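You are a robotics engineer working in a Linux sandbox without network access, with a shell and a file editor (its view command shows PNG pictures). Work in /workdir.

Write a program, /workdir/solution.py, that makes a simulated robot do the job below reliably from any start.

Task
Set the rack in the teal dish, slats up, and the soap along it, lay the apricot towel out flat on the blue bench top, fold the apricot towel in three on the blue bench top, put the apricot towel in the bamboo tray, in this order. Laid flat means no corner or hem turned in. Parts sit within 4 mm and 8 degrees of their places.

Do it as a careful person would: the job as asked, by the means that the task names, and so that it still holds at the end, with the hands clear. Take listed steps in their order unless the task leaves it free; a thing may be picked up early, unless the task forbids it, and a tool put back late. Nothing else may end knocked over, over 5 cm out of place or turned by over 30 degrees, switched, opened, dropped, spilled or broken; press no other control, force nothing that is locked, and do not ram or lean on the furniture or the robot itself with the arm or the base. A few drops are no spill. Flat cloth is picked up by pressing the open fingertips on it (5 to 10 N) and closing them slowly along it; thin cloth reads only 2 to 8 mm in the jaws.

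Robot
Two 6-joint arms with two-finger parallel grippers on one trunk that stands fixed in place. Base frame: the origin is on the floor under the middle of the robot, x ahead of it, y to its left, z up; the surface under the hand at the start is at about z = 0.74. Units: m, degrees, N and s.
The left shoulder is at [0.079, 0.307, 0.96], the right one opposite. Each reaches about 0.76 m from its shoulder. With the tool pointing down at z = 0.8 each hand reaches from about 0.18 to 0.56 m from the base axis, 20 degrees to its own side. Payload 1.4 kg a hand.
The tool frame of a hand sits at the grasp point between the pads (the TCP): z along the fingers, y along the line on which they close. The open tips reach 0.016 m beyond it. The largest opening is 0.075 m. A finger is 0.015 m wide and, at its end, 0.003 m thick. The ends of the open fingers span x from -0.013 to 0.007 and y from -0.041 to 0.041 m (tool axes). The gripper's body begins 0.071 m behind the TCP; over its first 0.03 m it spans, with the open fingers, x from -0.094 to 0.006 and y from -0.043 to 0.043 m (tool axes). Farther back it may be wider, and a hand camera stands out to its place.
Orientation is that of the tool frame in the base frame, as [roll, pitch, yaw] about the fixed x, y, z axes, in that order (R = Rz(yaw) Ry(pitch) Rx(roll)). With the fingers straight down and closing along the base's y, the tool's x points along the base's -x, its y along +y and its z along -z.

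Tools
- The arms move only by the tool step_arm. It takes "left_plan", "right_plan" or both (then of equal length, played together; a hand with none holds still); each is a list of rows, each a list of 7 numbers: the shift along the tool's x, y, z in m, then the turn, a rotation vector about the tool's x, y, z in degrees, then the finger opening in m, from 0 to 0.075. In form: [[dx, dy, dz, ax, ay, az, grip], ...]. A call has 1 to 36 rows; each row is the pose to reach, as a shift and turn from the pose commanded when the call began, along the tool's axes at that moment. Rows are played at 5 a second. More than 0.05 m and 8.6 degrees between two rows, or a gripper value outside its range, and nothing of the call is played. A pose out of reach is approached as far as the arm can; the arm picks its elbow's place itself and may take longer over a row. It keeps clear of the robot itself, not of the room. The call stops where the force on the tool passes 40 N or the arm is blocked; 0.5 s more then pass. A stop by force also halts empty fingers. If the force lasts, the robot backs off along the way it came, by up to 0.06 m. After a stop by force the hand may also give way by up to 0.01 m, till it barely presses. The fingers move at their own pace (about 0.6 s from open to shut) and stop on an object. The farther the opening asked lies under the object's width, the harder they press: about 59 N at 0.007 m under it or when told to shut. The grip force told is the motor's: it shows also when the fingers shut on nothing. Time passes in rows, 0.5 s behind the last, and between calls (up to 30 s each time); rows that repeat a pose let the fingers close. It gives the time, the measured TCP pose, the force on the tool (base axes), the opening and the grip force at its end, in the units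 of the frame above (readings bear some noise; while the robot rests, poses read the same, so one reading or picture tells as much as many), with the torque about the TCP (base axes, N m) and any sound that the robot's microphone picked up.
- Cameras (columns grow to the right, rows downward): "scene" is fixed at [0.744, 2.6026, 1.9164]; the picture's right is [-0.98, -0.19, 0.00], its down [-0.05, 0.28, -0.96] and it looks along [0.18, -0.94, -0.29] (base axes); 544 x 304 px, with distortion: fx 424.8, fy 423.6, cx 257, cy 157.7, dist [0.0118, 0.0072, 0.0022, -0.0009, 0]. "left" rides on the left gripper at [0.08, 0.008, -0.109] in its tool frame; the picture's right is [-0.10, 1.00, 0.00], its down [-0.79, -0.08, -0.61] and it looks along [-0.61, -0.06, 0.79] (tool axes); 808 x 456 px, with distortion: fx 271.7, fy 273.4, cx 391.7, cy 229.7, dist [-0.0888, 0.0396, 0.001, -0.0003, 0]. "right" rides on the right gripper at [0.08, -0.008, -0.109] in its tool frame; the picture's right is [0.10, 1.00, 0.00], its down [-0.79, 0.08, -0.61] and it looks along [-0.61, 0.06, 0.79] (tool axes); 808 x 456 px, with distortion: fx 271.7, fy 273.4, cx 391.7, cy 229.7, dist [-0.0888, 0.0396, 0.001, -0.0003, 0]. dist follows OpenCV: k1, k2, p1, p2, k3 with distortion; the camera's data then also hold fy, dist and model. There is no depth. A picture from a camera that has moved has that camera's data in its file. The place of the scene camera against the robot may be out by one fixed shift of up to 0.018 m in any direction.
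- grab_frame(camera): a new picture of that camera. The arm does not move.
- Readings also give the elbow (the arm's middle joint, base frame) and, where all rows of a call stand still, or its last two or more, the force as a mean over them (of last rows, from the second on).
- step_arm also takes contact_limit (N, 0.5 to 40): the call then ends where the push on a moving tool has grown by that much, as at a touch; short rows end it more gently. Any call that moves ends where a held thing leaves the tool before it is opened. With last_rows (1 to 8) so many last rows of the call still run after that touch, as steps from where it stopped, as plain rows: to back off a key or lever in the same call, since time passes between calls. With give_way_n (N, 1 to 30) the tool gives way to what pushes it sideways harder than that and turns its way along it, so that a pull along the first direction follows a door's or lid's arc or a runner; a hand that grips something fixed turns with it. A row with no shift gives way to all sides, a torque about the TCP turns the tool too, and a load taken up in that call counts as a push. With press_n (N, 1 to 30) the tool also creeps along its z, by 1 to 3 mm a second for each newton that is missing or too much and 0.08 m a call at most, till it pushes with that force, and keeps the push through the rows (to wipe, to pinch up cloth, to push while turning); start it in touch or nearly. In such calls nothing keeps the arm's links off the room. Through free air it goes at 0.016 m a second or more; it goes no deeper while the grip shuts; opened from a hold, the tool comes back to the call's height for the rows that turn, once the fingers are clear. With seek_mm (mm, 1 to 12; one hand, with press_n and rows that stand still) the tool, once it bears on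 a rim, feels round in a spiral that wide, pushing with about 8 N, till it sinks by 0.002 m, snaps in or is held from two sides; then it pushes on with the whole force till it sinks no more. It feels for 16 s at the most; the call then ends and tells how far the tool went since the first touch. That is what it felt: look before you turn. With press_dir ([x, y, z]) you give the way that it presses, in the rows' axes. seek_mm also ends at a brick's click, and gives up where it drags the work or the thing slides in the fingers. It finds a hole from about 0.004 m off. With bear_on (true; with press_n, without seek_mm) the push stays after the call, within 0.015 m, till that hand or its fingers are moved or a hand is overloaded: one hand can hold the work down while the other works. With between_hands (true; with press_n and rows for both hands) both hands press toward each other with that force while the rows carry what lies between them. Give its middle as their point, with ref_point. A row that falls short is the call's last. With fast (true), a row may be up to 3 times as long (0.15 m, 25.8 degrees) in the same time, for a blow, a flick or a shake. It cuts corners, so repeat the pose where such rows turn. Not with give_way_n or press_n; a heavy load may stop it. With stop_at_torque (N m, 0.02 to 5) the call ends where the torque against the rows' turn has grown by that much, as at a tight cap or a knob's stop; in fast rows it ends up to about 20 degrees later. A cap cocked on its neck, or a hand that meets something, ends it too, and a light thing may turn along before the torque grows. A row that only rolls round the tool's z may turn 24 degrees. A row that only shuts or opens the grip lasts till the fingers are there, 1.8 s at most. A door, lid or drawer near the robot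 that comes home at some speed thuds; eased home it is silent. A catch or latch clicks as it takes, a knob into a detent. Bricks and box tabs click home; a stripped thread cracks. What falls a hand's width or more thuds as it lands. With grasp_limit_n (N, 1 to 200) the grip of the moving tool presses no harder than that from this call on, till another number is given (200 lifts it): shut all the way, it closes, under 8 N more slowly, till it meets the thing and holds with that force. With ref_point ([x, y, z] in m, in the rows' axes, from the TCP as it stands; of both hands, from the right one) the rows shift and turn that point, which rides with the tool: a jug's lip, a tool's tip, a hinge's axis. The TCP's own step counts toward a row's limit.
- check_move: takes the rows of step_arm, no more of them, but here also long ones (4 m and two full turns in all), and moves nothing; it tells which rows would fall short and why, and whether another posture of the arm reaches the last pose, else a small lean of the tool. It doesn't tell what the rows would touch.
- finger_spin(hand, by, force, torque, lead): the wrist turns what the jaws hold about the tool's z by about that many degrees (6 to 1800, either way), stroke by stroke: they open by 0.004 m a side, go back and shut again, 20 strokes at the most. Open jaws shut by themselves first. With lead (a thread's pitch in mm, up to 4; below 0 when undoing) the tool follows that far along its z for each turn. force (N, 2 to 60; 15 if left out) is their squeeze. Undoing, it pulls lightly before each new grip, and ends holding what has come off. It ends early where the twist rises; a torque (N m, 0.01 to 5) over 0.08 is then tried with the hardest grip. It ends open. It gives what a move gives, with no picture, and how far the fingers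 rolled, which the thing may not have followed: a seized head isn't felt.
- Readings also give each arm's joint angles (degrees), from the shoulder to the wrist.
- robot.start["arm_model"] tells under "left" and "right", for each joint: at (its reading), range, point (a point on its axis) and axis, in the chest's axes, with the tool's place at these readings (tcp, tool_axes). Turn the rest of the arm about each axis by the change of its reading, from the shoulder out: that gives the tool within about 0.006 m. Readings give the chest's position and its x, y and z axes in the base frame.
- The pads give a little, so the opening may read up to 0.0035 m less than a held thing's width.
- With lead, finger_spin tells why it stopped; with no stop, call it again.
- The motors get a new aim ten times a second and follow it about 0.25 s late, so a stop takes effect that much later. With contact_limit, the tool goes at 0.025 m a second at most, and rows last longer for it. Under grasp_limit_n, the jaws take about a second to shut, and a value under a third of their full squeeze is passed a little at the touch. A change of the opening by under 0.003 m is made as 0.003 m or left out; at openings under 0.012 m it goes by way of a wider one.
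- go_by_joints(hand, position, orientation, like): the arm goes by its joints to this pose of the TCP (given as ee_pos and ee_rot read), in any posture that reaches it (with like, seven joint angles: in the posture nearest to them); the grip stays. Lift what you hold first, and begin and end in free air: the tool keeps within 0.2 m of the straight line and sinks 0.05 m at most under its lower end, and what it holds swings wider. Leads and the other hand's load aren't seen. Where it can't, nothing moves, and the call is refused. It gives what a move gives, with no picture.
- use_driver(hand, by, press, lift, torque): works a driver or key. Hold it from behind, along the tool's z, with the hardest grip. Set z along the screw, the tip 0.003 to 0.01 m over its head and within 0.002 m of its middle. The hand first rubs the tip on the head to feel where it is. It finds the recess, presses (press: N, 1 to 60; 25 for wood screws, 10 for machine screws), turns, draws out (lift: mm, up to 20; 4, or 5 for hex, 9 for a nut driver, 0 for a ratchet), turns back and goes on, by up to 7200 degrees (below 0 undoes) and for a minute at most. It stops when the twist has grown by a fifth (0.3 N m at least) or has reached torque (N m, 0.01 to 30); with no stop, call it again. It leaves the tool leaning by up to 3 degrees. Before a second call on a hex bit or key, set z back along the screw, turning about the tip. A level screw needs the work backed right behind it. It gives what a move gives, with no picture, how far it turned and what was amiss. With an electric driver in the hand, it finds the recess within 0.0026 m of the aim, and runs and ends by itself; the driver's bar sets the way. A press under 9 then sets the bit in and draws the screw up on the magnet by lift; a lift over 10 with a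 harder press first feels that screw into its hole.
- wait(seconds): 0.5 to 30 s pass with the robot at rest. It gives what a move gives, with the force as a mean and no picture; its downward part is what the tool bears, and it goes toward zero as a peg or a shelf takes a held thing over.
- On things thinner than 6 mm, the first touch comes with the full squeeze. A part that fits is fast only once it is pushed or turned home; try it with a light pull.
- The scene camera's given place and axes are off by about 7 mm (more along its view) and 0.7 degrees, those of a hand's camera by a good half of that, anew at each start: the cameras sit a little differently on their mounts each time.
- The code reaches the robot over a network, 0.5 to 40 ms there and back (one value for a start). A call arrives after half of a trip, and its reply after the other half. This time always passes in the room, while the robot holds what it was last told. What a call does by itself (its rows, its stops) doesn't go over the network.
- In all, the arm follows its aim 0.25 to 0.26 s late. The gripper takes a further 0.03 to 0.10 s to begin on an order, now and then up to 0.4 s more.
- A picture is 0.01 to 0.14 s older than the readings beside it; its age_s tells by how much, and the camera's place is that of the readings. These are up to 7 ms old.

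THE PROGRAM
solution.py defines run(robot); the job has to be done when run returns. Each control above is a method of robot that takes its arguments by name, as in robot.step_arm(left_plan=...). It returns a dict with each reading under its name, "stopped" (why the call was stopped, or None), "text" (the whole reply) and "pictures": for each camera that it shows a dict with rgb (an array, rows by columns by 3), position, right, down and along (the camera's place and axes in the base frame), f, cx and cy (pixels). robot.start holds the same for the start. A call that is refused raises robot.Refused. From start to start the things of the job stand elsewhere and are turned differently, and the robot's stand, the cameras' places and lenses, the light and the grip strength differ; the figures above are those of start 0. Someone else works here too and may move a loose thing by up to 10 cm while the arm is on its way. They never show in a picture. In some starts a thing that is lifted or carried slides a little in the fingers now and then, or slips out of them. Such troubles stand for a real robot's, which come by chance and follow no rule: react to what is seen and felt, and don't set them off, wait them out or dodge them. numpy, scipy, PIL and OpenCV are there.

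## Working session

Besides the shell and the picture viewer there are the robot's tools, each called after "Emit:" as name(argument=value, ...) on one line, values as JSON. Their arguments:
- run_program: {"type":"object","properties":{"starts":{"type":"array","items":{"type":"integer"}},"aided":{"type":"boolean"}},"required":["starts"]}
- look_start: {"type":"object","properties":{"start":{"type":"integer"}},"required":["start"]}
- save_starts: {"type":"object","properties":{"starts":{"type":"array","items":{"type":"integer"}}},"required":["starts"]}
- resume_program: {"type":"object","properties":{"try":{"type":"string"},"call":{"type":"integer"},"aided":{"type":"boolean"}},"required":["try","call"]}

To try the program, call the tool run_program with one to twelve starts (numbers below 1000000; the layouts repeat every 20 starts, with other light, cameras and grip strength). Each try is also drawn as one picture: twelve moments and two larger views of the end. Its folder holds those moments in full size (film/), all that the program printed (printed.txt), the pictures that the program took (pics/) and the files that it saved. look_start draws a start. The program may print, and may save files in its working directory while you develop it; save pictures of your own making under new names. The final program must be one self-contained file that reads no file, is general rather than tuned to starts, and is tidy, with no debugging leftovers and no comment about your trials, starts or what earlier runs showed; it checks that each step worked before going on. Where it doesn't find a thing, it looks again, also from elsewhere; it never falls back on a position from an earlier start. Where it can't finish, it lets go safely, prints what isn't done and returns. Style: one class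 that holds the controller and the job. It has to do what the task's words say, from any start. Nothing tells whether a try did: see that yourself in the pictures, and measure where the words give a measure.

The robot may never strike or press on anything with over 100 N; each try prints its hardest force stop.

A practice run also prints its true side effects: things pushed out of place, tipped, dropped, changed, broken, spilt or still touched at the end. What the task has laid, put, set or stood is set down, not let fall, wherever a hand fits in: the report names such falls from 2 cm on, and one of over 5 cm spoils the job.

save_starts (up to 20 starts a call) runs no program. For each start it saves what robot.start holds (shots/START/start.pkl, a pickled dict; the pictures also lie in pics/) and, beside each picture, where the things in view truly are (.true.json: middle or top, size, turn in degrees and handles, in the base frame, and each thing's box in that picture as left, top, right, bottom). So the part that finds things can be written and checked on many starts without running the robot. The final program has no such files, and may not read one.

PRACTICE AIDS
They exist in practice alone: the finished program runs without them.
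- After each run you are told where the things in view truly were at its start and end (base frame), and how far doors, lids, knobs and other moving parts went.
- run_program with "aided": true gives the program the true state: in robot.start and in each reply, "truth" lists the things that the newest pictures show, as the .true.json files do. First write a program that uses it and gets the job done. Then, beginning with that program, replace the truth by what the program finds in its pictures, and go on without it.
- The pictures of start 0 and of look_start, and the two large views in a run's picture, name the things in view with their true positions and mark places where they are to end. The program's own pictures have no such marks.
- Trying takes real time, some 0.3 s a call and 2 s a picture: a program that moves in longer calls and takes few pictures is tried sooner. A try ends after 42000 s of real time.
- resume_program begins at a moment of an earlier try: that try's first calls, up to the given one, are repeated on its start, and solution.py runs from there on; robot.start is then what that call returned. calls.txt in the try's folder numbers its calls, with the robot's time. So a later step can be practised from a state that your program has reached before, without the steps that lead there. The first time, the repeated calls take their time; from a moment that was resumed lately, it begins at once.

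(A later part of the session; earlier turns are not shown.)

```bash
cd /workdir/dev; cat part6_spread.py part7_fold.py part8_job.py part9_tail.py
```

```text
    # ------------------------------------------------------------------ laying the towel out

    def site(self):
        """The middle of the towel's near edge when it lies flat: as near and as central as the things around allow."""
        grid = np.array([[x, y, 0.0] for x in np.linspace(0, TOWEL[1], 10) for y in np.linspace(-0.5, 0.5, 16) * TOWEL[0]])
        spots = np.array([at((x, y), 0.0) for x in np.arange(0.44, 0.64, 0.005) for y in np.arange(-0.06, 0.2, 0.01)])
        lack = sum(np.maximum(0.0, margin - self.distance(name, spots[:, None] + grid).min(1))
                   for name, margin in (("dish", 0.035), ("basket", 0.018), ("tray", 0.018)))
        return spots[(12 * lack + spots[:, 0] + 0.5 * np.abs(spots[:, 1] - 0.03)).argmin()]

    @staticmethod
    def farthest(site, half, reach):
        """How far beyond the site both hands get, that far to its sides, with a reach from their shoulders."""
        return SHOULDER["left"][0] + np.sqrt(reach ** 2 - (SHOULDER["left"][1] - half + abs(site[1])) ** 2) - site[0]

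    def turn_line(self, ends, attitudes):
        """Lead both hands to new points, turning the towel between them as a line that grows no longer than at its ends."""
        (a0, b0), (a1, b1) = [self.tip(hand) for hand in HANDS], [ends[hand] for hand in HANDS]
        d0, d1 = a0 - b0, a1 - b1
        paths = {hand: [] for hand in HANDS}
        for t in np.arange(1, 9) / 8:
            angle = np.arctan2(d0[2], d0[1]) * (1 - t) + np.arctan2(d1[2], d1[1]) * t
            length = np.hypot(*d0[1:]) * (1 - t) + np.hypot(*d1[1:]) * t
            span = np.array([d0[0] * (1 - t) + d1[0] * t, length * np.cos(angle), length * np.sin(angle)]) * (1 - 0.2 * t * (1 - t))
            for hand in HANDS:
                paths[hand].append((a0 + b0) / 2 * (1 - t) + (a1 + b1) / 2 * t + SIDE[hand] * span / 2)
        self.sweep(paths, attitudes)

    def apart(self):
        return np.linalg.norm(self.tip("left") - self.tip("right"))

    def hand_over(self, hand):
        """With both hands on the hanging towel, let it hang from the lower one instead."""
        giver, top = OTHER[hand], at(HANG[hand], HANG_HEIGHT)
        self.turn_line({hand: top, giver: top + 0.9 * self.apart() * unit([0, SIDE[giver], -1.3])},
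                       {hand: (60, SIDEWAYS[hand], 0), giver: (50, SIDEWAYS[giver] / 2, 0)})
        self.let_go([giver])

    def hang(self, hand, lean=0.0):
        """Let the towel hang from a hand alone, clear of the bench."""
        tip, top = self.tip(hand), at(HANG[hand], HANG_HEIGHT - 0.0005 * abs(lean))
        over = (max(self.site()[0] + 0.08, top[0]), top[1])
        if tip[2] < TOP + 0.4:
            self.sweep({hand: [at(tip, max(0.1, tip[2] - TOP)), at(over, max(0.3, tip[2] - TOP)), at(over, 0.55), top]},
                       {hand: (60, SIDEWAYS[hand], lean)}, 0.16)
        elif lean or np.linalg.norm(tip - top) > 0.04:
            self.sweep({hand: [top]}, {hand: (60, SIDEWAYS[hand], lean)})

    def set_down(self, hand):
        """Lay what a hand has of the towel loosely on the bench, and let go."""
        site = self.site() + [0.0, 0.05 * SIDE[hand], 0.0]
        height = max(0.1, self.tip(hand)[2] - TOP)
        steps = ((0.08, height), (0.08, min(height, 0.3)), (0.14, 0.06))
        self.sweep({hand: [at(self.tip(hand), height), *(at(site + [ahead, 0, 0], up) for ahead, up in steps)]}, {hand: (0, 0, 0)})
        self.let_go([hand])

    def lay_flap(self):
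        """With the towel held by two opposite corners, lay it down so that its free corners trail toward the robot."""
        site, half = self.site(), min(self.apart(), 0.48) / 2
        far = min(0.2, self.farthest(site, half, 0.72))
        attitudes = {hand: (55, SIDEWAYS[hand], 0) for hand in HANDS}

        def end(hand, ahead, height):
            return at(site + [ahead, half * SIDE[hand], 0], height)

        self.turn_line({hand: end(hand, 0.0, 0.33) for hand in HANDS}, attitudes)
        self.note("spread")
        self.sweep({hand: [end(hand, *step) for step in ((0.005, 0.245), (0.055, 0.18), (far, 0.065))] for hand in HANDS},
                   attitudes, 0.12)

    def corner_pose(self, hand, corner):
        """The TCP pose for pinching a corner that lies on the bench."""
        place, inward, _ = corner
        return self.pinch_pose(hand, place + 0.034 * rot(2, inward)[:, 0], inward + 90 + 12 * SIDE[hand])

    def hover(self, hand, place, axes):
        """Go over a TCP pose at the bench, with the fingers out of the camera's way, and look: the chart."""
        above = place + [0, 0, 0.055] - 0.025 * unit(axes[:, 0] * [-1, -1, 0])
        self.rise([hand], 0.08)
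        self.follow({hand: [(above + [0, 0, 0.04], axes, OPEN), (above, axes, OPEN)]}, hold=1)
        return self.chart([self.look(hand)])

    def take_corner(self, hand, near, within):
        """Pinch up a corner that lies flat within some distance of a point; tells whether the hand has it."""
        corners = self.corners_in(self.chart(self.views_of({hand: near})))
        self.note("corners", corners)
        corners = [c for c in corners if np.linalg.norm(c[0] - near) < within and abs(c[1]) < 100 and self.corner_pose(hand, c)]
        for corner in (2 * sorted(corners, key=lambda c: np.linalg.norm(c[0] - near) - c[2]))[:2]:
            again = [c for c in self.corners_in(self.hover(hand, *self.corner_pose(hand, corner)))
                     if np.linalg.norm(c[0] - corner[0]) < 0.03]
            self.note("again", again)
            pose = self.corner_pose(hand, again[0]) if again else None
            if pose is None:
                continue
            if self.pinch(hand, *pose) and self.width(hand) < 0.0065:
                self.hold[hand] = "flat"
                self.grip_turn[hand] = wrap(heading(pose[1][:, 1]) - 90 - again[0][1])
                return True
            self.let_go([hand])
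        return False

    def take_anywhere(self, towel):
        """Pinch the towel up wherever a hand gets at it."""
        depth = cv2.distanceTransform(towel.chart.cloth, cv2.DIST_L2, 3) * CELL
        cells = np.argwhere(depth[::5, ::5] > min(0.028, 0.7 * depth.max())) * 5
        points = np.c_[towel.chart.origin + cells * CELL, np.full(len(cells), TOP)]
        outline = towel.chart.outlines[0].astype(np.float32)
        points = [p for p in points if cv2.pointPolygonTest(outline, (p[0], p[1]), False) > 0 and self.distance("dish", p) > 0.045
                  and min(abs(self.distance(name, p)) for name in ("tray", "basket")) > 0.035]
        options = sorted(((np.linalg.norm((p - SHOULDER[hand])[:2]), hand, p) for p in points for hand in HANDS), key=lambda o: o[0])
        for _, hand, point in options[:60:12]:
            pose = self.pinch_pose(hand, point)
            if pose is None:
                continue
            self.park([OTHER[hand]])
            self.hover(hand, pose[0] + [0, 0, 0.03], pose[1])
            if self.pinch(hand, *pose, 0.055, pile=0.035):
                self.hold[hand] = "anywhere"
                return
            self.let_go([hand])

    def take_hold(self, towel):
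        """Pinch up both near corners of a towel that lies on the bench, else one of them, else any part of it."""
        near = {hand: towel.corners[-1, SIDE[hand]] for hand in HANDS}
        long_edge = abs(np.linalg.norm(near["left"] - near["right"]) - TOWEL[0]) < 0.04
        for hand in HANDS:
            if towel.area > 0.045 and (long_edge or not any(self.hold.values())):
                self.take_corner(hand, near[hand], 0.04)
        if not any(self.hold.values()):
            self.take_anywhere(towel)

    def edge_attitude(self, hand, site):
        """How a hand is turned while it has a corner of a long edge."""
        if self.hold[hand] == "hanging":
            return 50, SIDEWAYS[hand], 0
        radial = heading(site + [0, 0.2 * SIDE[hand], 0] - SHOULDER[hand])
        return 0, np.clip(self.grip_turn[hand] - 45 * SIDE[hand] - radial, -35, 35), 0

    def lay_down(self):
        """Let the towel hang by both corners of a long edge, lay it down and let go.

        By corners that were pinched up flat, it is drawn toward the robot and comes to lie flat.
        Else it is drawn away, so that its free corners lie flat within reach.
        """
        site, half = self.site(), TOWEL[0] / 2 - 0.025
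        attitudes = {hand: self.edge_attitude(hand, site) for hand in HANDS}

        def ends(ahead, height):
            return {hand: at(site + [ahead, half * SIDE[hand], 0], height) for hand in HANDS}

        self.turn_line(ends(0.13, 0.34), attitudes)
        self.note("curtain")
        if "hanging" in self.hold.values():
            steps = (0.0, 0.31), (0.0, 0.27), (0.03, 0.21), (0.12, 0.11), (min(0.23, self.farthest(site, half, 0.71)), 0.055)
        else:
            far = min(0.31, self.farthest(site, half, 0.765))
            steps = (far, 0.31), (far, 0.27), (far - 0.03, 0.21), (far - 0.17, 0.06), (0.055, 0.035), (0.025, 0.03), (0.025, 0.012)
        if all(self.has_cloth(hand) for hand in HANDS):
            for part in (steps[:1], steps[1:]):
                self.sweep({hand: [ends(*step)[hand] for step in part] for hand in HANDS}, attitudes, 0.11)
            self.note("laid")
            self.let_go(HANDS, 0.05)

    def find_second_corner(self, holder, misses):
        """One step from a hold with one hand toward both corners of a long edge; tells whether it got on."""
        taker = OTHER[holder]
        self.hang(holder, (0, 30, -30)[misses % 3] * SIDE[holder])
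        if not (self.has_cloth(holder) and self.take_lowest(taker)):
            return False
        self.note("taken", round(self.apart(), 3))
        if self.hold[holder] == "anywhere" or self.apart() < 0.43:
            self.hand_over(taker)
            return True
        self.lay_flap()
        if not all(self.has_cloth(hand) for hand in HANDS):
            return False
        if misses % 2 and self.hold[holder] != "flat":
            holder, taker = taker, holder
        self.let_go([taker])
        self.note("flap")
        site = self.site()
        if not self.take_corner(taker, site + [0.02, 0.13 * SIDE[taker], 0], 0.1):
            return False
        # The other flap may lie over the edge between the hands: it falls off when that edge is steep.
        low = at((site[0] + 0.1, self.tip(taker)[1]), 0.07)
        self.turn_line({taker: low, holder: low + [0.02, 0.14 * SIDE[holder], 0.35]},
                       {hand: self.edge_attitude(hand, site) for hand in HANDS})
        self.note("steep")
        return True

    def find_towel(self):
        """Measure the towel where it is laid out; look over the whole bench if it isn't there."""
        towel = self.inspect(self.site() + [TOWEL[1] / 2, 0, 0])
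        if towel is None or towel.area < 0.012:
            towel = self.measure(self.chart(list(self.lookouts("right"))))
        if towel is None:
            raise RuntimeError("the towel is not to be seen")
        return towel

    def lies_flat(self, towel):
        """Whether the whole towel shows, with no corner or hem turned in, on the bare bench top."""
        clear = all(self.distance(name, np.array(list(towel.corners.values()))).min() > -0.003 for name in STANDING)
        return (clear and towel.area > 0.93 * TOWEL[0] * TOWEL[1] and towel.diagonal > np.hypot(*TOWEL) - 0.022
                and towel.span > TOWEL[0] - 0.022 and towel.depth > TOWEL[1] - 0.014)

    def spread_out(self):
        """Lay the towel out flat, from wherever it is; gives its measures."""
        misses = 0
        for _ in range(self.ROUNDS):
            for hand in HANDS:
                if self.hold[hand] and not self.has_cloth(hand):
                    self.let_go([hand])
            holders = [hand for hand in HANDS if self.hold[hand]]
            self.note("round", self.hold)
            if len(holders) == 2:
                self.lay_down()
            elif holders and misses < 4:
                misses = 0 if self.find_second_corner(holders[0], misses) else misses + 1
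            elif holders:
                self.set_down(holders[0])
                misses = 0
            elif "basket" in self.on_bench:
                self.take_from_basket()
                self.on_bench.discard("basket")
            else:
                towel = self.find_towel()
                if self.lies_flat(towel):
                    return towel
                self.take_hold(towel)
        raise RuntimeError("the towel would not lie flat")

    # ------------------------------------------------------------------ folding

    def release_pose(self, hand, tip, yaw):
        """TCP pose for letting go of a hem at a point, turned like yaw, or None where that is out of reach."""
        radial = heading(tip - SHOULDER[hand])
        place, axes = self.air_pose(hand, tip, 0.0, 0.6 * wrap(yaw - radial))
        return (place, axes) if self.attitude(hand, place, axes)[0] < 50 and self.can_be(hand, place, axes) else None

    def fold_third(self, hand, towel):
        """Fold the third of the towel on a hand's side onto the middle one; tells whether the hem was carried over."""
        inset, opening, lead, apex = self.FOLD
        outward, yaw = SIDE[hand] * towel.across, heading(towel.ahead)
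        hem = towel.middle + outward * towel.span / 2
        pose = self.pinch_pose(hand, hem - inset * outward, yaw + 90)
        hem = pose and self.edge_near(self.hover(hand, *pose), hem, outward)
        pose = None if hem is None else self.pinch_pose(hand, hem - inset * outward, yaw + 90)
        if pose is None or not self.pinch(hand, *pose, opening):
            self.let_go([hand])
            return False
        self.note("hem")
        # Where the hem belongs, from the towel's other end; the hand stops short of that by what it has in its jaws.
        other_end = hem - towel.span * outward
        short = max(0.0, towel.span - 2 * TOWEL[0] / 3) * (hand == "right") + 0.008 + lead
        pull = 0.0
        while pull < 0.2 and not (self.release_pose(hand, at(other_end + (short + pull) * outward, 0.03), yaw)
                                  and (hand == "right" or self.end_pose(towel, other_end + (pull + TOWEL[0] / 6) * outward))):
            pull += 0.01
        if pull:
            start, end = self.tip(hand), self.tip(hand) + pull * outward
            height = 0.045 + self.obstacle_height(end, 0.05)
            self.sweep({hand: [at(start, 0.03), at((start + end) / 2, height), at(end, height)]},
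                       {hand: (0, wrap(yaw - heading(end - SHOULDER[hand])), 0)}, 0.08)
            other_end = other_end + (pull + 0.012) * outward
        seen = self.edge_near(self.chart([self.look(OTHER[hand])]), other_end, -outward)
        self.note("pulled", pull, other_end, seen)
        start, end = self.tip(hand), (other_end if seen is None else seen) + short * outward
        pose = self.release_pose(hand, at(end, 0.03), yaw) or self.air_pose(hand, at(end, 0.03))
        arc = ((0.03, 0.3), (0.2, 0.75), (0.45, 1.0), (0.65, 0.85), (0.88, 0.45))
        path = [at(start + (end - start) * part, max(apex * up, start[2] - TOP if part < 0.5 else 0.0)) for part, up in arc]
        self.sweep({hand: [*path, at(end, 0.026)]}, {hand: self.attitude(hand, *pose)}, 0.08)
        self.note("over")
        carried = self.has_cloth(hand)
        self.let_go([hand], 0.035)
        return carried

    @staticmethod
    def folded_to(towel, span):
        """Whether the towel's outline is a neat rectangle of its own width by that span."""
        return (towel is not None and abs(towel.span - span) < 0.03 and abs(towel.depth - TOWEL[1]) < 0.035
                and towel.area > 0.85 * towel.span * towel.depth)

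    def fold(self, towel):
        """Fold the flat towel in three; gives its measures then, or None if that went wrong."""
        for hand, span in (("right", 2 * TOWEL[0] / 3), ("left", TOWEL[0] / 3)):
            for _ in range(3):
                before = towel.span
                self.fold_third(hand, towel)
                towel = self.inspect(towel.middle)
                if not self.folded_to(towel, before):
                    break
            if not self.folded_to(towel, span):
                return None
        return towel

    # ------------------------------------------------------------------ into the tray

    def end_pose(self, towel, middle):
        """The left hand's TCP pose for taking the near end of the folded towel, with one finger on it and one before it."""
        tip = at(middle + (self.END[0] - TOWEL[1] / 2) * towel.ahead, 0.0)
        for tilt, twist in ((t, w) for t in np.arange(self.END[1], self.END[1] + 22, 4) for w in (90, 85, 80)):
            axes = facing(heading(towel.ahead) + twist, tilt, heading(towel.ahead) + twist - 90)
            place = tip - axes @ TIP + [0, 0, 0.025 * np.sin(np.radians(tilt))]
            if min(self.slack("left", place + [0, 0, up], axes) for up in (0.0, 0.06)) > 7:
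                return place, axes
        return None

    def take_stack(self, towel):
        """Pinch all layers of the folded towel at its near end."""
        hand, middle = "left", towel.middle
        pose = self.end_pose(towel, middle)
        self.park([OTHER[hand]])
        end = pose and self.edge_near(self.hover(hand, *pose), middle - towel.ahead * towel.depth / 2, -towel.ahead)
        pose = None if end is None else self.end_pose(towel, end + towel.ahead * TOWEL[1] / 2)
        if pose is not None and self.pinch(hand, *pose, self.END[2], 9, pile=0.018) and self.width(hand) > self.END[3]:
            return True
        self.let_go([hand])
        return False

    def put_in_tray(self, towel):
        """Carry the folded towel by its near end and lay it in the tray; tells whether it lies there."""
        hand = "left"
        self.views_of({hand: self.thing("tray")[0]}, 0.1, 0.25, 15)
        for _ in range(3):
            if self.take_stack(towel):
                break
            towel = self.inspect(towel.middle)
            if not self.folded_to(towel, TOWEL[0] / 3):
                return False
        else:
            return False
        self.note("stack")
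        start = self.tip(hand)
        place, axes = self.thing("tray")
        along = axes[:, 0] * np.sign(axes[0, 0])
        yaw = heading(along) + heading(self.pose(hand)[1][:, 1]) % 360 - 90 - heading(towel.ahead)

        def carry(points, speed):
            roll = np.clip(yaw - heading(points[-1] - SHOULDER[hand]), 0, 104)
            self.sweep({hand: points}, {hand: (0, roll, 0)}, speed)

        def over_tray(ahead, height):
            return at(place + (ahead - TOWEL[1] / 2) * along, height)

        carry([at(start + ahead * towel.ahead, height) for ahead, height in ((0.0, 0.05), (0.05, 0.18), (0.12, 0.31))], 0.1)
        self.note("lifted")
        carry([over_tray(0.25, 0.31)], 0.1)
        self.note("over tray")
        carry([over_tray(*step) for step in ((0.25, 0.27), (0.22, 0.22), (0.13, 0.16), (0.05, 0.085), (0.015, 0.04), (0.015, 0.022))], 0.08)
        self.note("down")
        self.set_grip([hand], 0.03, 3)
        self.follow({hand: [(self.pose(hand)[0] + shift, None, None) for shift in ([0, 0, 0.01] - 0.008 * along, [0, 0, 0.06] - 0.03 * along)]},
                    pace=0.012)
        return self.in_tray()

    def in_tray(self):
        """Whether the towel lies folded inside the tray."""
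        place = self.thing("tray")[0]
        views = [view for aside in (-0.06, 0.06) for view in self.views_of({"left": place + [0, aside, 0]}, 0.1, 0.27, 12)]
        towel = self.measure(self.chart(views, 0.012))
        self.note("inspect", towel)
        return self.folded_to(towel, TOWEL[0] / 3) and all(self.distance("tray", c) < 0.0 for c in towel.corners.values())

    # ------------------------------------------------------------------ the job

    def towel_job(self):
        """Lay the towel out, fold it and put it in the tray; from the start again if it comes apart."""
        if "tray" not in self.found:
            self.find("tray", "left")
        for _ in range(5):
            del self.done[2:]
            towel = self.spread_out()
            self.done.append("flat")
            towel = self.fold(towel)
            if towel:
                self.done.append("folded")
                if self.put_in_tray(towel):
                    self.done.append("in the tray")
                    return
        raise RuntimeError("the towel kept coming apart")

def run(robot):
    BenchJob(robot).run()
```

```bash
cd /workdir/dev; cat harness.py g_common.py m.py build.sh ev.sh lg.sh sh.py relook.py; cat /tmp/t.py | head -80
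```

```text
# ======================= development harness (not part of the final program) =======================
import os, sys, pickle, time, traceback
sys.path.insert(0, '/workdir/dev')
import overlay
np.set_printoptions(precision=3, suppress=True, linewidth=200)
START = int(os.getcwd().split('start')[-1]) if 'start' in os.getcwd() else 0
LOG = open('log.txt', 'w', buffering=1)
def log(*a): print(*a, file=LOG)
class Spy:
    def __init__(s, robot, n=0):
        s.r = robot; s.start = robot.start; s.Refused = robot.Refused; s.n = n; s.job = None; s.truth = {}; s.t0 = time.time(); s.time = 0
        for t in robot.start.get('truth', []): s.truth[t['name']] = t
    def __getattr__(s, name):
        f = getattr(s.r, name)
        def g(**k):
            s.save(); r = f(**k); s.n += 1; s.time = r.get('time_s', s.time)
            for t in r.get('truth', []): s.truth[t['name']] = t
            who = '<'.join(fr.name for fr in traceback.extract_stack()[-2:-7:-1] if fr.name not in ('step', 'follow', 'look', 'run', 'main', '<module>'))
            if name == 'step_arm':
                hs = [h for h in HANDS if h + '_plan' in k]; s.job.reading.update(r)
                log(s.n, '%.1f' % s.time, who, len(k[hs[0] + '_plan']), *[f"{h[0].upper()}{(s.job.tip(h) - [0, 0, TOP]).round(3)} w{r[h + '_gripper_width']:.4f} F{r[h + '_wrist_force']}" for h in hs], (r['stopped'] or '')[:60])
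            return r
        return g
    def save(s):
        d = {k: v for k, v in s.job.__dict__.items() if k != 'robot'}
        d['reading'] = {k: v for k, v in d['reading'].items() if k not in ('pictures', 'text')}
        os.makedirs('st', exist_ok=True); pickle.dump(d, open(f'st/{s.n}.pkl', 'wb'))
class Dev(BenchJob):
    def look(s, hand):
        before = {k: pickle.loads(pickle.dumps(v)) for k, v in s.__dict__.items() if k not in ('robot', 'reading')}
        before['reading'] = {k: v for k, v in s.reading.items() if k not in ('pictures', 'text')}
        v = super().look(hand); n = s.robot.n
        pickle.dump(dict(pic=v.picture, cam=hand, job=before, truth=dict(s.robot.truth)), open(f'p{n:03d}_{hand}.pkl', 'wb'))
        t = s.towel_truth()
        log(n, 'look', hand, sorted(v.seen - {'bench'}))
        return v
    def report(s, tag, name, pose):
        d = s.thing('dish'); e = pose[0] + pose[1][:, 2] * SIZE[name][2] / 2 - d[0] - [0, 0, .008]
        log('   ', tag, name, 'est', (e * 1e3).round(1), round(wrap(heading(pose[1][:, 0]) - heading(d[1][:, 0]), 180), 1), round(np.degrees(np.arccos(min(1, pose[1][2, 2])))), 'true', s.true_off(name, 'dish'))
    def held_pose(s, v, name, held):
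        h = super().held_pose(v, name, held); s.report('held' if h is not held else 'NOT SEEN held', name, (v.tool[0] + v.tool[1] @ h[0], v.tool[1] @ h[1])); return h
    def part_seen(s, v, name):
        p = super().part_seen(v, name)
        if p is not None and np.linalg.norm(p[0] - s.thing('dish')[0]) < .05: s.report('seen', name, p)
        return p
    def shift(s):
        return np.r_[s.thing('dish')[0][:2] - s.robot.truth['teal soap dish']['centre'][:2], 0]
    def corners(s): return np.array(s.towel_truth()['own_corners']) + s.shift()
    def say(s, tag):
        t = s.towel_truth(); log('  ##', tag, t['own_corners'], t['lies_open'], t['top_z'])
    def note(s, tag, *x):
        K = s.corners() - [0, 0, TOP]; t = s.towel_truth()
        def nm(p): d = np.linalg.norm(K + [0, 0, TOP] - p, axis=1); return 'ABCD'[d.argmin()] + '%d' % (d.min() * 1e3)
        if tag in ('corners', 'again'): log('  ##', tag, [(c[0][:2].round(3).tolist(), round(c[1]), round(float(c[2]), 3), nm(c[0])) for c in x[0]])
        elif tag == 'inspect':
            w = x[0]; d = lambda a, b: int(np.linalg.norm(K[a] - K[b]) * 1e3)
            log('  ##', tag, s.robot.n, w and 'mid %s yaw %d span %.3f depth %.3f ext %s area %.4f diag %.3f flat %s' % (w.middle[:2].round(3), heading(w.ahead), w.span, w.depth, w.extent.round(3), w.area, w.diagonal, s.lies_flat(w)),
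                'TRUE', t['lies_open'], 'top', int((t['top_z'] - TOP) * 1e3), 'diag', d(0, 2), d(1, 3), (K * 1e3).round().astype(int).tolist(), {k: v for k, v in t.items() if k not in ('name', 'centre', 'corners', 'own_corners', 'top_z', 'lies_open', 'box')} or '')
        elif tag == 'fresh': log('  ##', tag, (x[0] - [0, 0, TOP]).round(3), nm(x[0]), *x[1:])
        else: log('  ##', tag, s.robot.n, *x, *[h[0].upper() + nm(s.tip(h)) for h in HANDS if s.has_cloth(h)], (K * 1e3).round().astype(int).tolist(), t['lies_open'])
        if tag == 'round' and s.robot.time > s.LIMIT: raise RuntimeError('time')
        for h in s.SNAP.get(tag, ()):
            pic = s.robot.grab_frame(camera=h)['pictures'][h]; pickle.dump(dict(pic=pic), open(f'p{s.robot.n:03d}_{tag.replace(" ", "")}.pkl', 'wb'))
    LIMIT, SNAP = 1e9, {}
    def towel_truth(s): return s.robot.truth.get('apricot towel')
    def true_off(s, a, b):
        T = s.robot.truth; N = dict(dish='teal soap dish', rack='slatted soap rack', soap='lavender guest soap')
        if N[a] not in T or N[b] not in T: return None
        A, B = T[N[a]], T[N[b]]
        return '%s %d %d' % (((np.array(A['centre']) - B['centre']) * 1e3).round().astype(int), wrap(A['yaw'] - B['yaw'], 180), A['tilt'])
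def begin(robot, resume=None):
    """resume=(try, call): take the job's state from that try"""
    spy = Spy(robot, resume[1] if resume else 0)
    if resume:
        J = Dev.__new__(Dev); J.__dict__.update(pickle.load(open(f'/workdir/runs/{resume[0]}/st/{resume[1]}.pkl', 'rb'))); J.robot = spy
    else:
        J = Dev(spy)
    spy.job = J
    return J
def done(J):
    J.robot.save(); t=J.towel_truth(); print(J.robot.n,'w',J.width('left'),J.width('right'),'sim',J.robot.time,'real', round(time.time() - J.robot.t0))
def grab(J,h,pt,along=None,op=0.05,force=7,pile=.008):
    o=J.pinch_pose(h,at(pt,0),along); log('  pinch pose',h,pt,along,o and (round(heading(o[1][:,1])-90),round(np.degrees(np.arccos(-o[1][2,2])))))
    if o is None: raise RuntimeError('no pinch pose')
    p,R=o
    J.rise([h],0.09); J.follow({h:[(p+[0,0,.09],R,op),(p+[0,0,.05],R,op)]},hold=1); J.look(h)
    ok=J.pinch(h,p,R,op,force,pile); J.look(h); J.say('pinched %s %.4f'%(ok,J.width(h))); return ok
def prep(J):
    J.survey(); J.park(['left'])
    if 'basket' not in J.found: J.find('basket','right')
    if 'tray' not in J.found: J.find('tray','left')
def near(J,h):
    K=J.corners(); d=np.linalg.norm(K-J.tip(h),axis=1); return 'ABCD'[d.argmin()]+' %.3f'%d.min()
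def done(J):
    J.robot.save(); t=J.towel_truth(); print(J.robot.n,'w',J.width('left'),J.width('right'),'sim',J.robot.time,'real', round(time.time() - J.robot.t0))
def grab(J,h,pt,along=None,op=0.05,force=7,pile=.008):
    o=J.pinch_pose(h,at(pt,0),along); log('  pinch pose',h,pt,along,o and (round(heading(o[1][:,1])-90),round(np.degrees(np.arccos(-o[1][2,2])))))
    if o is None: raise RuntimeError('no pinch pose')
    p,R=o
    J.rise([h],0.09); J.follow({h:[(p+[0,0,.09],R,op),(p+[0,0,.05],R,op)]},hold=1); J.look(h)
    ok=J.pinch(h,p,R,op,force,pile); J.look(h); J.say('pinched %s %.4f'%(ok,J.width(h))); return ok
def prep(J):
    J.survey(); J.park(['left'])
    if 'basket' not in J.found: J.find('basket','right')
    if 'tray' not in J.found: J.find('tray','left')
def near(J,h):
    K=J.corners(); d=np.linalg.norm(K-J.tip(h),axis=1); return 'ABCD'[d.argmin()]+' %.3f'%d.min()
def run(robot):
    J = begin(robot); J.LIMIT=300; V=START//20%2
    J.FOLD=[(0.03,0.05,0.04,0.14),(0.008,0.045,0.025,0.14)][V]
    J.SNAP=dict(over=HANDS,lifted=HANDS,down=['left'],stack=['left'])
    try:
        J.survey(); log('## site',J.site()); J.towel_job(); print('DONE')
    except RuntimeError as e: print(e)
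    except Exception: print(traceback.format_exc()[-600:])
    print(J.done); done(J)
#!/bin/bash
# build.sh [harness main file]  -> ../solution.py ; always writes core.py
cd /workdir/dev
cat part[0-9]*.py > core.py
if [ -n "$1" ]; then cat core.py harness.py $1 > ../solution.py; else cp core.py ../solution.py; fi
python3 -c "import ast;ast.parse(open('/workdir/solution.py').read())"
#!/bin/bash
# ev.sh run-glob : compact events
for r in $(ls -d /workdir/runs/$1 | sort -t t -k3 -n); do echo "== ${r##*/}"; python3 - $r/log.txt <<'P'
import sys,re,ast
out=[]
for l in open(sys.argv[1]):
    if '## ' not in l: continue
    w=l.split('## ')[1].split(); t=w[0]
    if t=='round': out.append('\n '+w[1]+':'+''.join(k[0].upper()+v[0] for k,v in re.findall(r"'(left|right)': '(\w+)'",l)))
    elif t=='fresh': out.append('f'+w[-3])
    elif t=='taken': out.append('T%s %s'%(w[2][1:],' '.join(x for x in w[3:5] if x[0] in 'LR')))
    elif t in('corners','again'): out.append(t[0]+'['+','.join(re.findall(r"'([A-D]\d+)'",l))+']')
    elif t=='inspect':
        m=re.search(r'span (\S+) depth (\S+) .*area (\S+) diag (\S+) flat (\w).*TRUE (\S+)',l); out.append('I(%s)'%(' '.join(m.groups()).replace('0.','.') if m else 'none'))
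    elif t=='site': out.append(l.split('site')[1].strip())
    else: out.append(t+'('+l.split()[-1].replace('0.','.')+')')
print(' '.join(out))
P
done
#!/bin/bash
# lg.sh run-glob regex [cols]
for r in $(ls -d /workdir/runs/$1 | sort -t t -k3 -n); do echo "== ${r##*/}"; grep -v '^[0-9]* look' $r/log.txt | sed 's/play_rows<//; s/\], \[/|/g; s/, /,/g; s/0\./\./g' | grep -E "$2" | cut -c1-${3:-140}; done
import sys,glob,pickle,os
from PIL import Image,ImageDraw
# sh.py cols width run:idx,idx ...   (idx: python index into the run's pictures, or pNN)
cols=int(sys.argv[1]); w=int(sys.argv[2]); fs=[]
for a in sys.argv[3:]:
    r,ix=a.split(':')
    for d in sorted(glob.glob(f'/workdir/runs/{r}'),key=lambda d:int(d.split('start')[-1])):
        P=sorted(glob.glob(d+'/p*.pkl'))
        for i in ix.split(','):
            if '~' in i: lo,hi=i.split('~'); fs+=[p for p in P if int(lo)<=int(os.path.basename(p)[1:4])<=int(hi or 999)]
            elif i[0]=='p': fs+=glob.glob(f'{d}/p{int(i[1:]):03d}_*.pkl')
            else: fs.append(P[int(i)])
h=w*456//808
im=Image.new('RGB',(w*cols,h*((len(fs)+cols-1)//cols)))
for i,f in enumerate(fs):
    a=Image.fromarray(pickle.load(open(f,'rb'))['pic']['rgb']).resize((w,h),Image.LANCZOS).rotate(180)
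    ImageDraw.Draw(a).text((3,3),f.split('start')[-1][:-4],fill=(255,255,0)); im.paste(a,(w*(i%cols),h*(i//cols)))
im.save('/tmp/z.png')
import pickle,glob,sys
sys.path.insert(0,'/workdir/dev')
from core import *
import overlay
np.set_printoptions(precision=1,suppress=True,linewidth=200)
class Fake:
    def grab_frame(s,camera): return {'pictures':{camera:s.d['pic']}}
def load(run,n):
    d=pickle.load(open(glob.glob(f'/workdir/runs/{run}/p{n:03d}_*.pkl')[0],'rb'))
    J=BenchJob.__new__(BenchJob); J.__dict__.update(d['job']); J.robot=Fake(); J.robot.d=d
    if len(J.state)<SLOTS:
        J.state=np.r_[J.state,0,0,0]; J.covariance=block_diag(J.covariance,np.diag([300.,300,90])**2); J.on_bench.add('basket')
    v=J.look(d['cam']); return J,v,d['truth']
def zoom(J,v,centre,items,half=110,K=4):
    u,w=J.project(v,centre)[0]; M=np.array([[K,0,-K*(u-half)+(K-1)/2],[0,K,-K*(w-half)+(K-1)/2]])
    im=cv2.warpAffine(v.picture['rgb'],M,(2*half*K,2*half*K),flags=cv2.INTER_CUBIC)
    P=lambda pts:J.project(v,pts)@M[:,:2].T+M[:,2]
    for name,pose,rays in items:
        if pose is not None:
            h=cv2.convexHull((P(SHAPE[name]@pose[1].T+pose[0])*16).astype(np.int32)); cv2.polylines(im,[h],True,(255,255,0),1,cv2.LINE_AA,4)
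        if rays is not None and len(rays):
            for p in P(v.place+(rays*v.scale+v.shift)@v.axes.T): cv2.circle(im,tuple(np.clip(p,-999,3000).round().astype(int).tolist()),2,(255,0,0),-1)
    return im[::-1,::-1]
# dry run of the new code against a kinematic dummy, to catch slips of the pen and rows out of reach
from relook import *
import traceback,time
J,v,T=load('019_start1',int(sorted(glob.glob('/workdir/runs/019_start1/p*_right.pkl'))[-1].split('/')[-1][1:4]))
J2,v2,T=load('019_start1',int(sorted(glob.glob('/workdir/runs/019_start1/p*_left.pkl'))[-1].split('/')[-1][1:4]))
t=time.time(); w=J.measure(J.chart([v,v2])); print(time.time()-t,{k:np.round(x,3).tolist() for k,x in vars(w).items() if k not in('chart','corners')},J.lies_flat(w))
np.set_printoptions(precision=3)
print([J.edge_near(w.chart,w.middle+s*w.across*w.span/2,s*w.across) for s in (1,-1)], T['apricot towel']['own_corners'])
class D(BenchJob):
    def note(s,*a): print('  #',a[0],[(s.tip(h)-[0,0,TOP]).round(3).tolist() for h in HANDS],[s.attitude(h,*s.pose(h)).round().tolist() for h in HANDS])
    def look(s,h): return v if h=='right' else v2
    def step(s,**k):
        for h in HANDS:
            if h+'_plan' in k:
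                p0,r0=s.read_pose(h); worst=99
                for r in k[h+'_plan']:
                    p,R=p0+r0@r[:3],r0@turn(r[3:6]); q,st=s.inverse(h,p,R); worst=min(worst,(q-JOINT_LOW).min(),(JOINT_HIGH-q).min(),(FULL_STRETCH-st)*1e3)
                if worst<1: print('   SHORT',h,round(worst,1),[f.name for f in traceback.extract_stack()[-5:-2]])
                if 'press_n' in k: p=p-[0,0,min(.03,s.tip(h)[2]-TOP-.003)]
                s.reading[h+'_ee_pos']=p; s.reading[h+'_ee_rot']=Rotation.from_matrix(R).as_euler('xyz',degrees=True); s.reading[h+'_gripper_width']=max(r[6],.003); s.lead[h]=np.zeros(6)
J.__class__=D; J.grip_turn=dict(left=12,right=-12)
for site in ((.44,.03),(.53,.12)):
    J.site=lambda:at(site,0); print('SITE',site)
    J.hold=dict(left=None,right='anywhere'); J.grip['right']=0.;J.reading['right_gripper_width']=.003
    J.hang('right'); J.note('hung'); J.move('left',at((.52,0),.19),facing(-30,85),0.); J.hand_over('left'); J.note('handed')
    J.hang('left',30); J.note('lean'); J.hang('left',-30); J.note('lean');J.hang('left',0.1)
    J.move('right',at((.52,0),.16),facing(30,85),0.); J.hold=dict(left='hanging',right='hanging'); J.lay_flap(); J.note('flap'); J.let_go(['right'])
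    J.views_of({'right':J.site()+[.02,-.13,0]}); pose=J.corner_pose('right',(J.site()+[.02,-.13,0],15,.1)); J.hover('right',*pose); J.pinch('right',*pose); J.hold['right']='flat'
    low = at((site[0] + 0.1, J.tip('right')[1]), 0.07)
    J.turn_line({'right': low, 'left': low + [0.02, 0.14, 0.35]},{hand: J.edge_attitude(hand, J.site()) for hand in HANDS}); J.note('steep'); J.lay_down(); J.inspect(J.site()+[.13,0,0])
    for h in HANDS: pose=J.corner_pose(h,(J.site()+[.0,.225*SIDE[h],0],-45*SIDE[h],.1)); J.hover(h,*pose); J.pinch(h,*pose); J.hold[h]='flat'
    J.lay_down(); J.inspect(J.site()+[.13,0,0])
J.fold_third('right',w); J.fold_third('left',w); J.edge_near=lambda c,p,o:p; w.middle[1]=.05; print(J.put_in_tray(w)); J.take_anywhere(w); J.note('any'); J.set_down('left'); J.take_hold(w)
```

```bash
cd /workdir/dev; ./ev.sh '020_*' | cut -c1-330
```

```text
== 020_start80
[0.465 0.03  0.74 ] 
 9: 
 17:Ra fB9 T.317 LB8 RD148 
 36:Lh fD4 T.472 LB7 RD19 spread(.29) flap(.52) c[D82,C14,A3] 
 56:Lh fD4 T.476 LB7 RD21 spread(.3) flap(.49) c[A3] a[A3] steep(.12) 
 84:LfRh curtain(.22) laid(.54) 
 89: I(.408 .224 .0747 .433 F .59) c[D6,B3] a[B3] c[C4,D6,A51] a[D9] 
 108:LfRf curtain(.25) laid(.57) 
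 113: I(.434 .218 .0699 .425 F .62) c[D3,C13,A3,B5] a[B4] c[D3,C13,A10] a[D4] 
 132:LfRf curtain(.3) laid(.57) 
 137: I(.427 .222 .0698 .427 F .61) c[D3,C14,A3] c[D5,C15,A11,B7] a[D5] 
 151:Rf
== 020_start81
[0.44 0.08 0.74] 
 9: 
 17:Ra fB6 T.311 LB12 RD152 
 36:Lh fD5 T.462 LB7 RD18 spread(.27) flap(.53) c[] 
 56:Lh 
 67:Lh fD17 T.452 LB9 RD29 spread(.29) flap(.53) c[] 
 89:Lh fD5 T.462 LB7 RD30 spread(.32) flap(.5) c[A4] a[A4] steep(.13) 
 117:LfRh curtain(.24) laid(.52) 
 122: I(.396 .219 .0758 .427 F .6) c[B3] a[B3] c[C3,D3] a[D7] 
 143:LfRf curtain(.31) laid(.59) 
 148: I(.422 .230 .0723 .424 F .64) c[D6,A3,B4] a[B3] c[D4,C22,A11] a[D4] 
 167:LfRf
== 020_start85
[0.53 0.11 0.74] 
 9: 
 19:Ra fC6 T.188 LC16 RA96 
 40:Lh fA30 T.395 LC15 RA44 
 57:Rh fC17 T.407 LC25 RA36 
 76:Lh fA3 T.414 LC22 RA32 
 93:Rh fC9 T.446 LC15 RA33 spread(.35) flap(.43) c[B9,D4] a[D5] steep(.18) 
 120:LfRh curtain(.17) laid(.69) 
 125: I(.433 .275 .1064 .467 F .91) c[B37,A14,C165] c[A12] 
 173:
== 020_start88
[ 0.455 -0.01   0.74 ] 
 9:
== 020_start93
[0.535 0.06  0.74 ] 
 9: 
 18:Ra fC8 T.338 LC18 RA133 
 37:Lh fA9 T.457 LC15 RA30 spread(.28) flap(.49) c[B5,A94,D4] a[] a[] 
 62:Lh fB91 
 84:Lh fA5 T.465 LC13 RA31 spread(.29) flap(.5) c[A3,D4,B7] a[B7] steep(.15) 
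 112:LhRf curtain(.14) laid(.81) 
 117: I(.460 .273 .1199 .506 F 1.0) c[D7] a[D4] c[B17,A4] 
 130:Lf fB33 fB25 fB17 
 159:Lf fB8 fB7 fB6 
 188:Lf fB5 fB21 T.46 LD24 RB39 spread(.28) flap(.4) c[A3,B3] a[] a[] 
 220:Lf
== 020_start96
[0.515 0.1   0.74 ] 
 9: 
 18:Ra fC8 T.328 LC35 RA110 
 37:Lh fA9 T.421 LC34 RA25 
 54:Rh fC14 T.456 LC16 RA24 spread(.36) flap(.41) c[B6,C99,D4] a[D6] steep(.17) 
 81:LfRh curtain(.18) laid(.81) 
 86: I(.224 .274 .0604 .335 F 1.0) c[B9,A13] c[B7,D193,C11] a[B7] a[B5] 
 107:Rf fD20 T.479 LD14 RB32 spread(.28) flap(.62) c[A6,C6] a[C7] steep(.28) 
 135:LfRf curtain(.21) laid(.95) 
 140: I(.440 .269 .1152 .509 T 1.0) hem(.99) pulled(.92) over(.66) I(.299 .277 .0792 .379 F .66) hem(.62) pulled(.61) over(.33) I(.159 .277 .0412 .292 F .35) I(.157 .278 .0411 .293 F .35) I(.158 .277 .0407 .292 F .35) I(.158 .278 .0410 .292 F .35) 
 196:
== 020_start102
[0.44 0.03 0.74] 
 9: 
 17:Ra fB3 T.321 LB28 RD98 
 36:Lh fD3 T.424 LB26 RD9 
 53:Rh fB32 T.446 LB47 RD4 spread(.32) flap(.44) c[B7] 
 73:Rh fB10 T.489 LB17 RD3 spread(.37) flap(.43) c[D7,C6] a[C6] steep(.12) 
 101:LhRf curtain(.23) laid(.55) 
 106: I(.419 .221 .0762 .432 F .62) c[C54,B82,B7] a[B9] c[D5,C71] a[D6] 
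 125:LfRf curtain(.22) laid(.2) 
 130: I(.230 .164 .0318 .218 F .23) 
 133: I(.230 .164 .0312 .216 F .23) 
 136: I(.229 .164 .0305 .218 F .23) 
 139: I(.228 .164 .0309 .216 F .23) 
 142: I(.229 .164 .0312 .218 F .23) 
 145: I(.230 .164 .0308 .218 F .23) 
 148: I(.230 .164 .0312 .218 F .23) 
 151: I(.230 .164 .0314 .218 F .23) 
 154: I(.228 .164 .0308 .218 F .23) 
 157: I(.229 .164 .0312 .218 F .23) 
 160: I(.230 .164 .0316 .218 F .23) 
 163: I(.230 .164 .0310 .218 F .23) 
 166: I(.228 .164 .0309 .219 F .23) 
 169: I(.228 .164 .0311 .218 F .23) 
 172: I(.229 .164 .0310 .218 F .23) 
 175: I(.230 .164 .0311 .218 F .23)
== 020_start103
[0.44 0.03 0.74] 
 9: 
 17:Ra fB3 T.336 LB17 RD95 
 36:Lh fD4 fD13 T.432 LB6 RD25 spread(.31) flap(.42) c[C4] a[C4] steep(.15) 
 69:LhRf curtain(.23) laid(.61) 
 74: I(.422 .221 .0808 .436 F .63) c[A6] a[A7] c[D6,C62] a[D6] a[D6] 
 103:Lf fC14 fC16 T.432 LB19 RC25 spread(.3) flap(.37) c[D8,C75,D211] a[D8] a[D8] steep(.12) 
 146:LfRf curtain(.26) laid(.65) 
 151:
== 020_start106
[0.44 0.04 0.74] 
 9: 
 17:Ra fB12 T.39 LB19 RD75 
 34:Lh fD10 T.441 LB3 RD38 spread(.38) flap(.36) c[D103,D62,C3] a[C3] a[C3] 
 70:Lh 
 82:Lh fC132 T.424 LB8 RD32 
 101:Rh fB11 T.437 LB12 RD36 spread(.34) flap(.49) c[B7] 
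 121:Rh fB7 T.428 LB25 RD41 
 139:Lh fD3 fD6 T.445 LB15 RD24 spread(.42) flap(.44) c[C7] a[C7] steep(.12) 
 172:LhRf curtain(.26) laid(.44) 
 177:
== 020_start111
[0.52 0.09 0.74] 
 9: 
 18:Ra fB8 T.316 LB20 RD115 
 37:Lh fC12 T.429 LA33 RC17 
 54:Rh fA4 T.466 LA17 RC8 spread(.31) flap(.57) c[A6,B4,D3] a[B5] steep(.2) 
 81:LfRh curtain(.19) laid(.85) 
 86: I(.441 .276 .1203 .513 T 1.0) hem(.99) pulled(.9) over(.65) I(.296 .276 .0792 .380 F .67) hem(.65) pulled(.65) over(.36) I(.174 .275 .0430 .295 F .37) stack(.35) lifted(.14) over(.14) down(.35) I(.179 .286 .0431 .293 F .36) 
 143: I(.230 .294 .0556 .312 F .36) c[] c[] 
 158:La fB13 fB7 T.256 LA180 RB18 
 189:
== 020_start115
[0.545 0.03  0.74 ] 
 9: 
 17:Ra fB11 T.399 LB23 RD77 
 34:Lh fC41 
 54:Lh fD8 T.425 LB20 RD22 
 72:Rh fB26 fB27 T.404 LB38 RD20 
 95:Lh fD19 fD12 T.401 LB38 RD20 
 118:Rh fB9 T.392 LB13 RD13 
 137:Lh fD4 fD10 T.434 LB11 RD13 spread(.33) flap(.48) c[D11] 
 163:Lh fC81 T.372 LB12 RD50 
 183:
== 020_start117
[0.44 0.05 0.74] 
 9: 
 18:Ra fC5 T.357 LC15 RA105 
 37:Lh fA12 fA7 T.418 LC9 RA23 
 60:Rh fC9 T.443 LC17 RA19 spread(.33) flap(.5) c[D3,B5] a[D3] steep(.17) 
 87:LfRh curtain(.14) laid(.8) 
 92: I(.436 .270 .0973 .504 F 1.0) c[C6] a[C7] c[D4,B3] a[B3] 
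 111:LfRf curtain(.21) laid(.91) 
 116: I(.216 .262 .0482 .308 F .98) c[B3] c[B3] a[B3] 
 129:Rf fD9 fD8 T.465 LD33 RB38 spread(.26) flap(.53) c[A4,C7] a[C8] steep(.17) 
 163:LfRf
```

```bash
cd /workdir/dev; ./lg.sh 020_start96 '.' 170 | tail -42
```

```text
149 276.9 press<pinch<fold_third<fold 7 R[ .664 -.083  .008] w.0048 F[1.2,.8,5.4] 
150 278.0 move<pinch 3 R[ .648 -.089  .01 ] w.0048 F[.7,-.7,-.4] 
  ## hem 150 RA120 [[757,-141,4|513,-125,3|529,314,11|788,308,3]] .99
151 28.9 sweep<fold_third<fold 12 R[ .639 -.169  .07 ] w.0044 F[4.9,1.7,-.2] 
  ## pulled 152 .08 [.656 .232 .74 ] [.657 .239 .74 ] RA117 [[719,-227,7|542,-171,3|524,236,10|785,216,3]] .92
153 286.4 sweep<fold_third<fold 23 R[.657 .05  .035] w.0044 F[-.8,-.9,.4] 
  ## over 153 RA113 [[718,-45,19|648,-65,34|524,236,10|785,217,3]] .66
156 287.8 set_grip<let_go<fold_third<fold 3 R[.657 .051 .035] w.0348 F[-.9,.0,1.4] 
157 29.1 sweep<let_go<fold_third 9 R[.607 .025 .122] w.0348 F[6.9,3.0,-.5] 
158 292.2 views_of<inspect 8 L[.446 .276 .297] w.0751 F[-1.9,-.2,-.5] R[ .46  -.116  .298] w.0747 F[-.5,.4,-.7] 
  ## inspect 160 mid [.648 .089] yaw -1 span .299 depth .277 ext [.292 .306] area .0792 diag .379 flat False TRUE .66 top 38 diag 348 317 [[727,-47,19|646,-67,32|524,236,
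161 295.2 hover<fold_third 10 L[.631 .215 .056] w.0751 F[.3,.6,.7] 
163 296.9 move<pinch 4 L[.65  .209 .005] w.0500 F[-1.2,2.0,1.5] 
164 299.1 press<pinch<fold_third<fold 8 L[.656 .207 .004] w.0500 F[2.2,.4,6.7] 
165 301.0 press<pinch<fold_third<fold 7 L[.661 .204 .004] w.0056 F[3.0,.4,5.9] 
166 302.1 move<pinch 3 L[.642 .207 .008] w.0052 F[-3.5,1.0,.6] 
  ## hem 166 LC102 [[739,-22,19|647,-54,12|554,259,7|769,242,3]] .62
167 304.4 sweep<fold_third<fold 9 L[.633 .255 .038] w.0052 F[2.1,.0,.4] 
  ## pulled 168 .05 [.646 .001 .74 ] [ .646 -.002  .74 ] LC103 [[738,31,19|652,-10,12|543,292,3|744,296,3]] .61
169 31.1 sweep<fold_third<fold 24 L[.645 .046 .026] w.0052 F[-4.2,3.0,2.1] 
  ## over 169 LB58 [[741,30,19|653,-11,12|590,134,36|625,136,21]] .33
172 312.3 set_grip<let_go<fold_third<fold 3 L[.647 .047 .029] w.0352 F[1.1,-.2,.6] 
173 314.6 sweep<let_go<fold_third 9 L[.598 .073 .105] w.0352 F[4.2,-1.6,-.5] 
174 317.1 views_of<inspect 9 L[.437 .266 .301] w.0751 F[1.9,-.8,-.6] R[ .449 -.13   .298] w.0747 F[5.8,2.3,3.5] 
  ## inspect 176 mid [.645 .081] yaw 7 span .159 depth .277 ext [.303 .163] area .0412 diag .292 flat False TRUE .35 top 55 diag 202 165 [[748,44,18|660,0,12|562,124,15|6
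177 319.6 views_of<put_in_tray 7 L[.42  .487 .251] w.0751 F[-4.5,-2.8,-2.4] 
179 322.1 park<take_stack 9 R[ .273 -.403  .224] w.0747 F[-.8,1.1,-.9] 
180 323.2 set_grip<let_go<take_stack<put_in_tray 3 L[.42  .485 .252] w.0751 F[-2.9,-1.0,-2.1] 
181 325.5 sweep<let_go<take_stack 9 L[.385 .471 .352] w.0751 F[1.6,-.2,2.0] 
182 328.1 views_of<inspect 10 L[.435 .255 .295] w.0751 F[-.9,.4,-1.5] R[ .446 -.135  .298] w.0747 F[-2.8,-2.0,-2.2] 
  ## inspect 184 mid [.646 .081] yaw 7 span .157 depth .278 ext [.305 .162] area .0411 diag .293 flat False TRUE .35 top 55 diag 202 165 [[748,45,18|660,1,12|562,125,15|6
185 331.0 park<take_stack 9 R[ .272 -.402  .222] w.0747 F[1.5,.0,2.3] 
186 332.1 set_grip<let_go<take_stack<put_in_tray 3 L[.436 .258 .295] w.0751 F[-1.6,.1,-1.7] 
187 334.5 sweep<let_go<take_stack 9 L[.396 .282 .397] w.0751 F[.0,.0,-1.5] 
188 337.0 views_of<inspect 10 L[.438 .258 .301] w.0751 F[-2.2,2.0,-1.8] R[ .447 -.134  .3  ] w.0747 F[-3.8,-1.7,-3.0] 
  ## inspect 190 mid [.646 .081] yaw 7 span .158 depth .277 ext [.303 .162] area .0407 diag .292 flat False TRUE .35 top 55 diag 202 165 [[748,45,18|660,1,12|562,125,15|6
191 339.8 park<take_stack 9 R[ .272 -.402  .225] w.0747 F[-1.4,1.6,1.3] 
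192 34.9 set_grip<let_go<take_stack<put_in_tray 3 L[.438 .258 .301] w.0751 F[-1.2,1.1,-.3] 
193 343.2 sweep<let_go<take_stack 9 L[.398 .282 .401] w.0751 F[-.6,-.6,-1.3] 
194 345.8 views_of<inspect 10 L[.436 .256 .302] w.0751 F[1.0,.4,1.1] R[ .446 -.134  .298] w.0747 F[-2.3,-1.6,-1.9] 
  ## inspect 196 mid [.645 .081] yaw 7 span .158 depth .278 ext [.305 .162] area .0410 diag .292 flat False TRUE .35 top 55 diag 202 165 [[748,45,18|660,1,12|562,125,15|6
  ## round 196 {'left': None,'right': None} [[748,45,18|660,1,12|562,125,15|629,163,18]] .35
```

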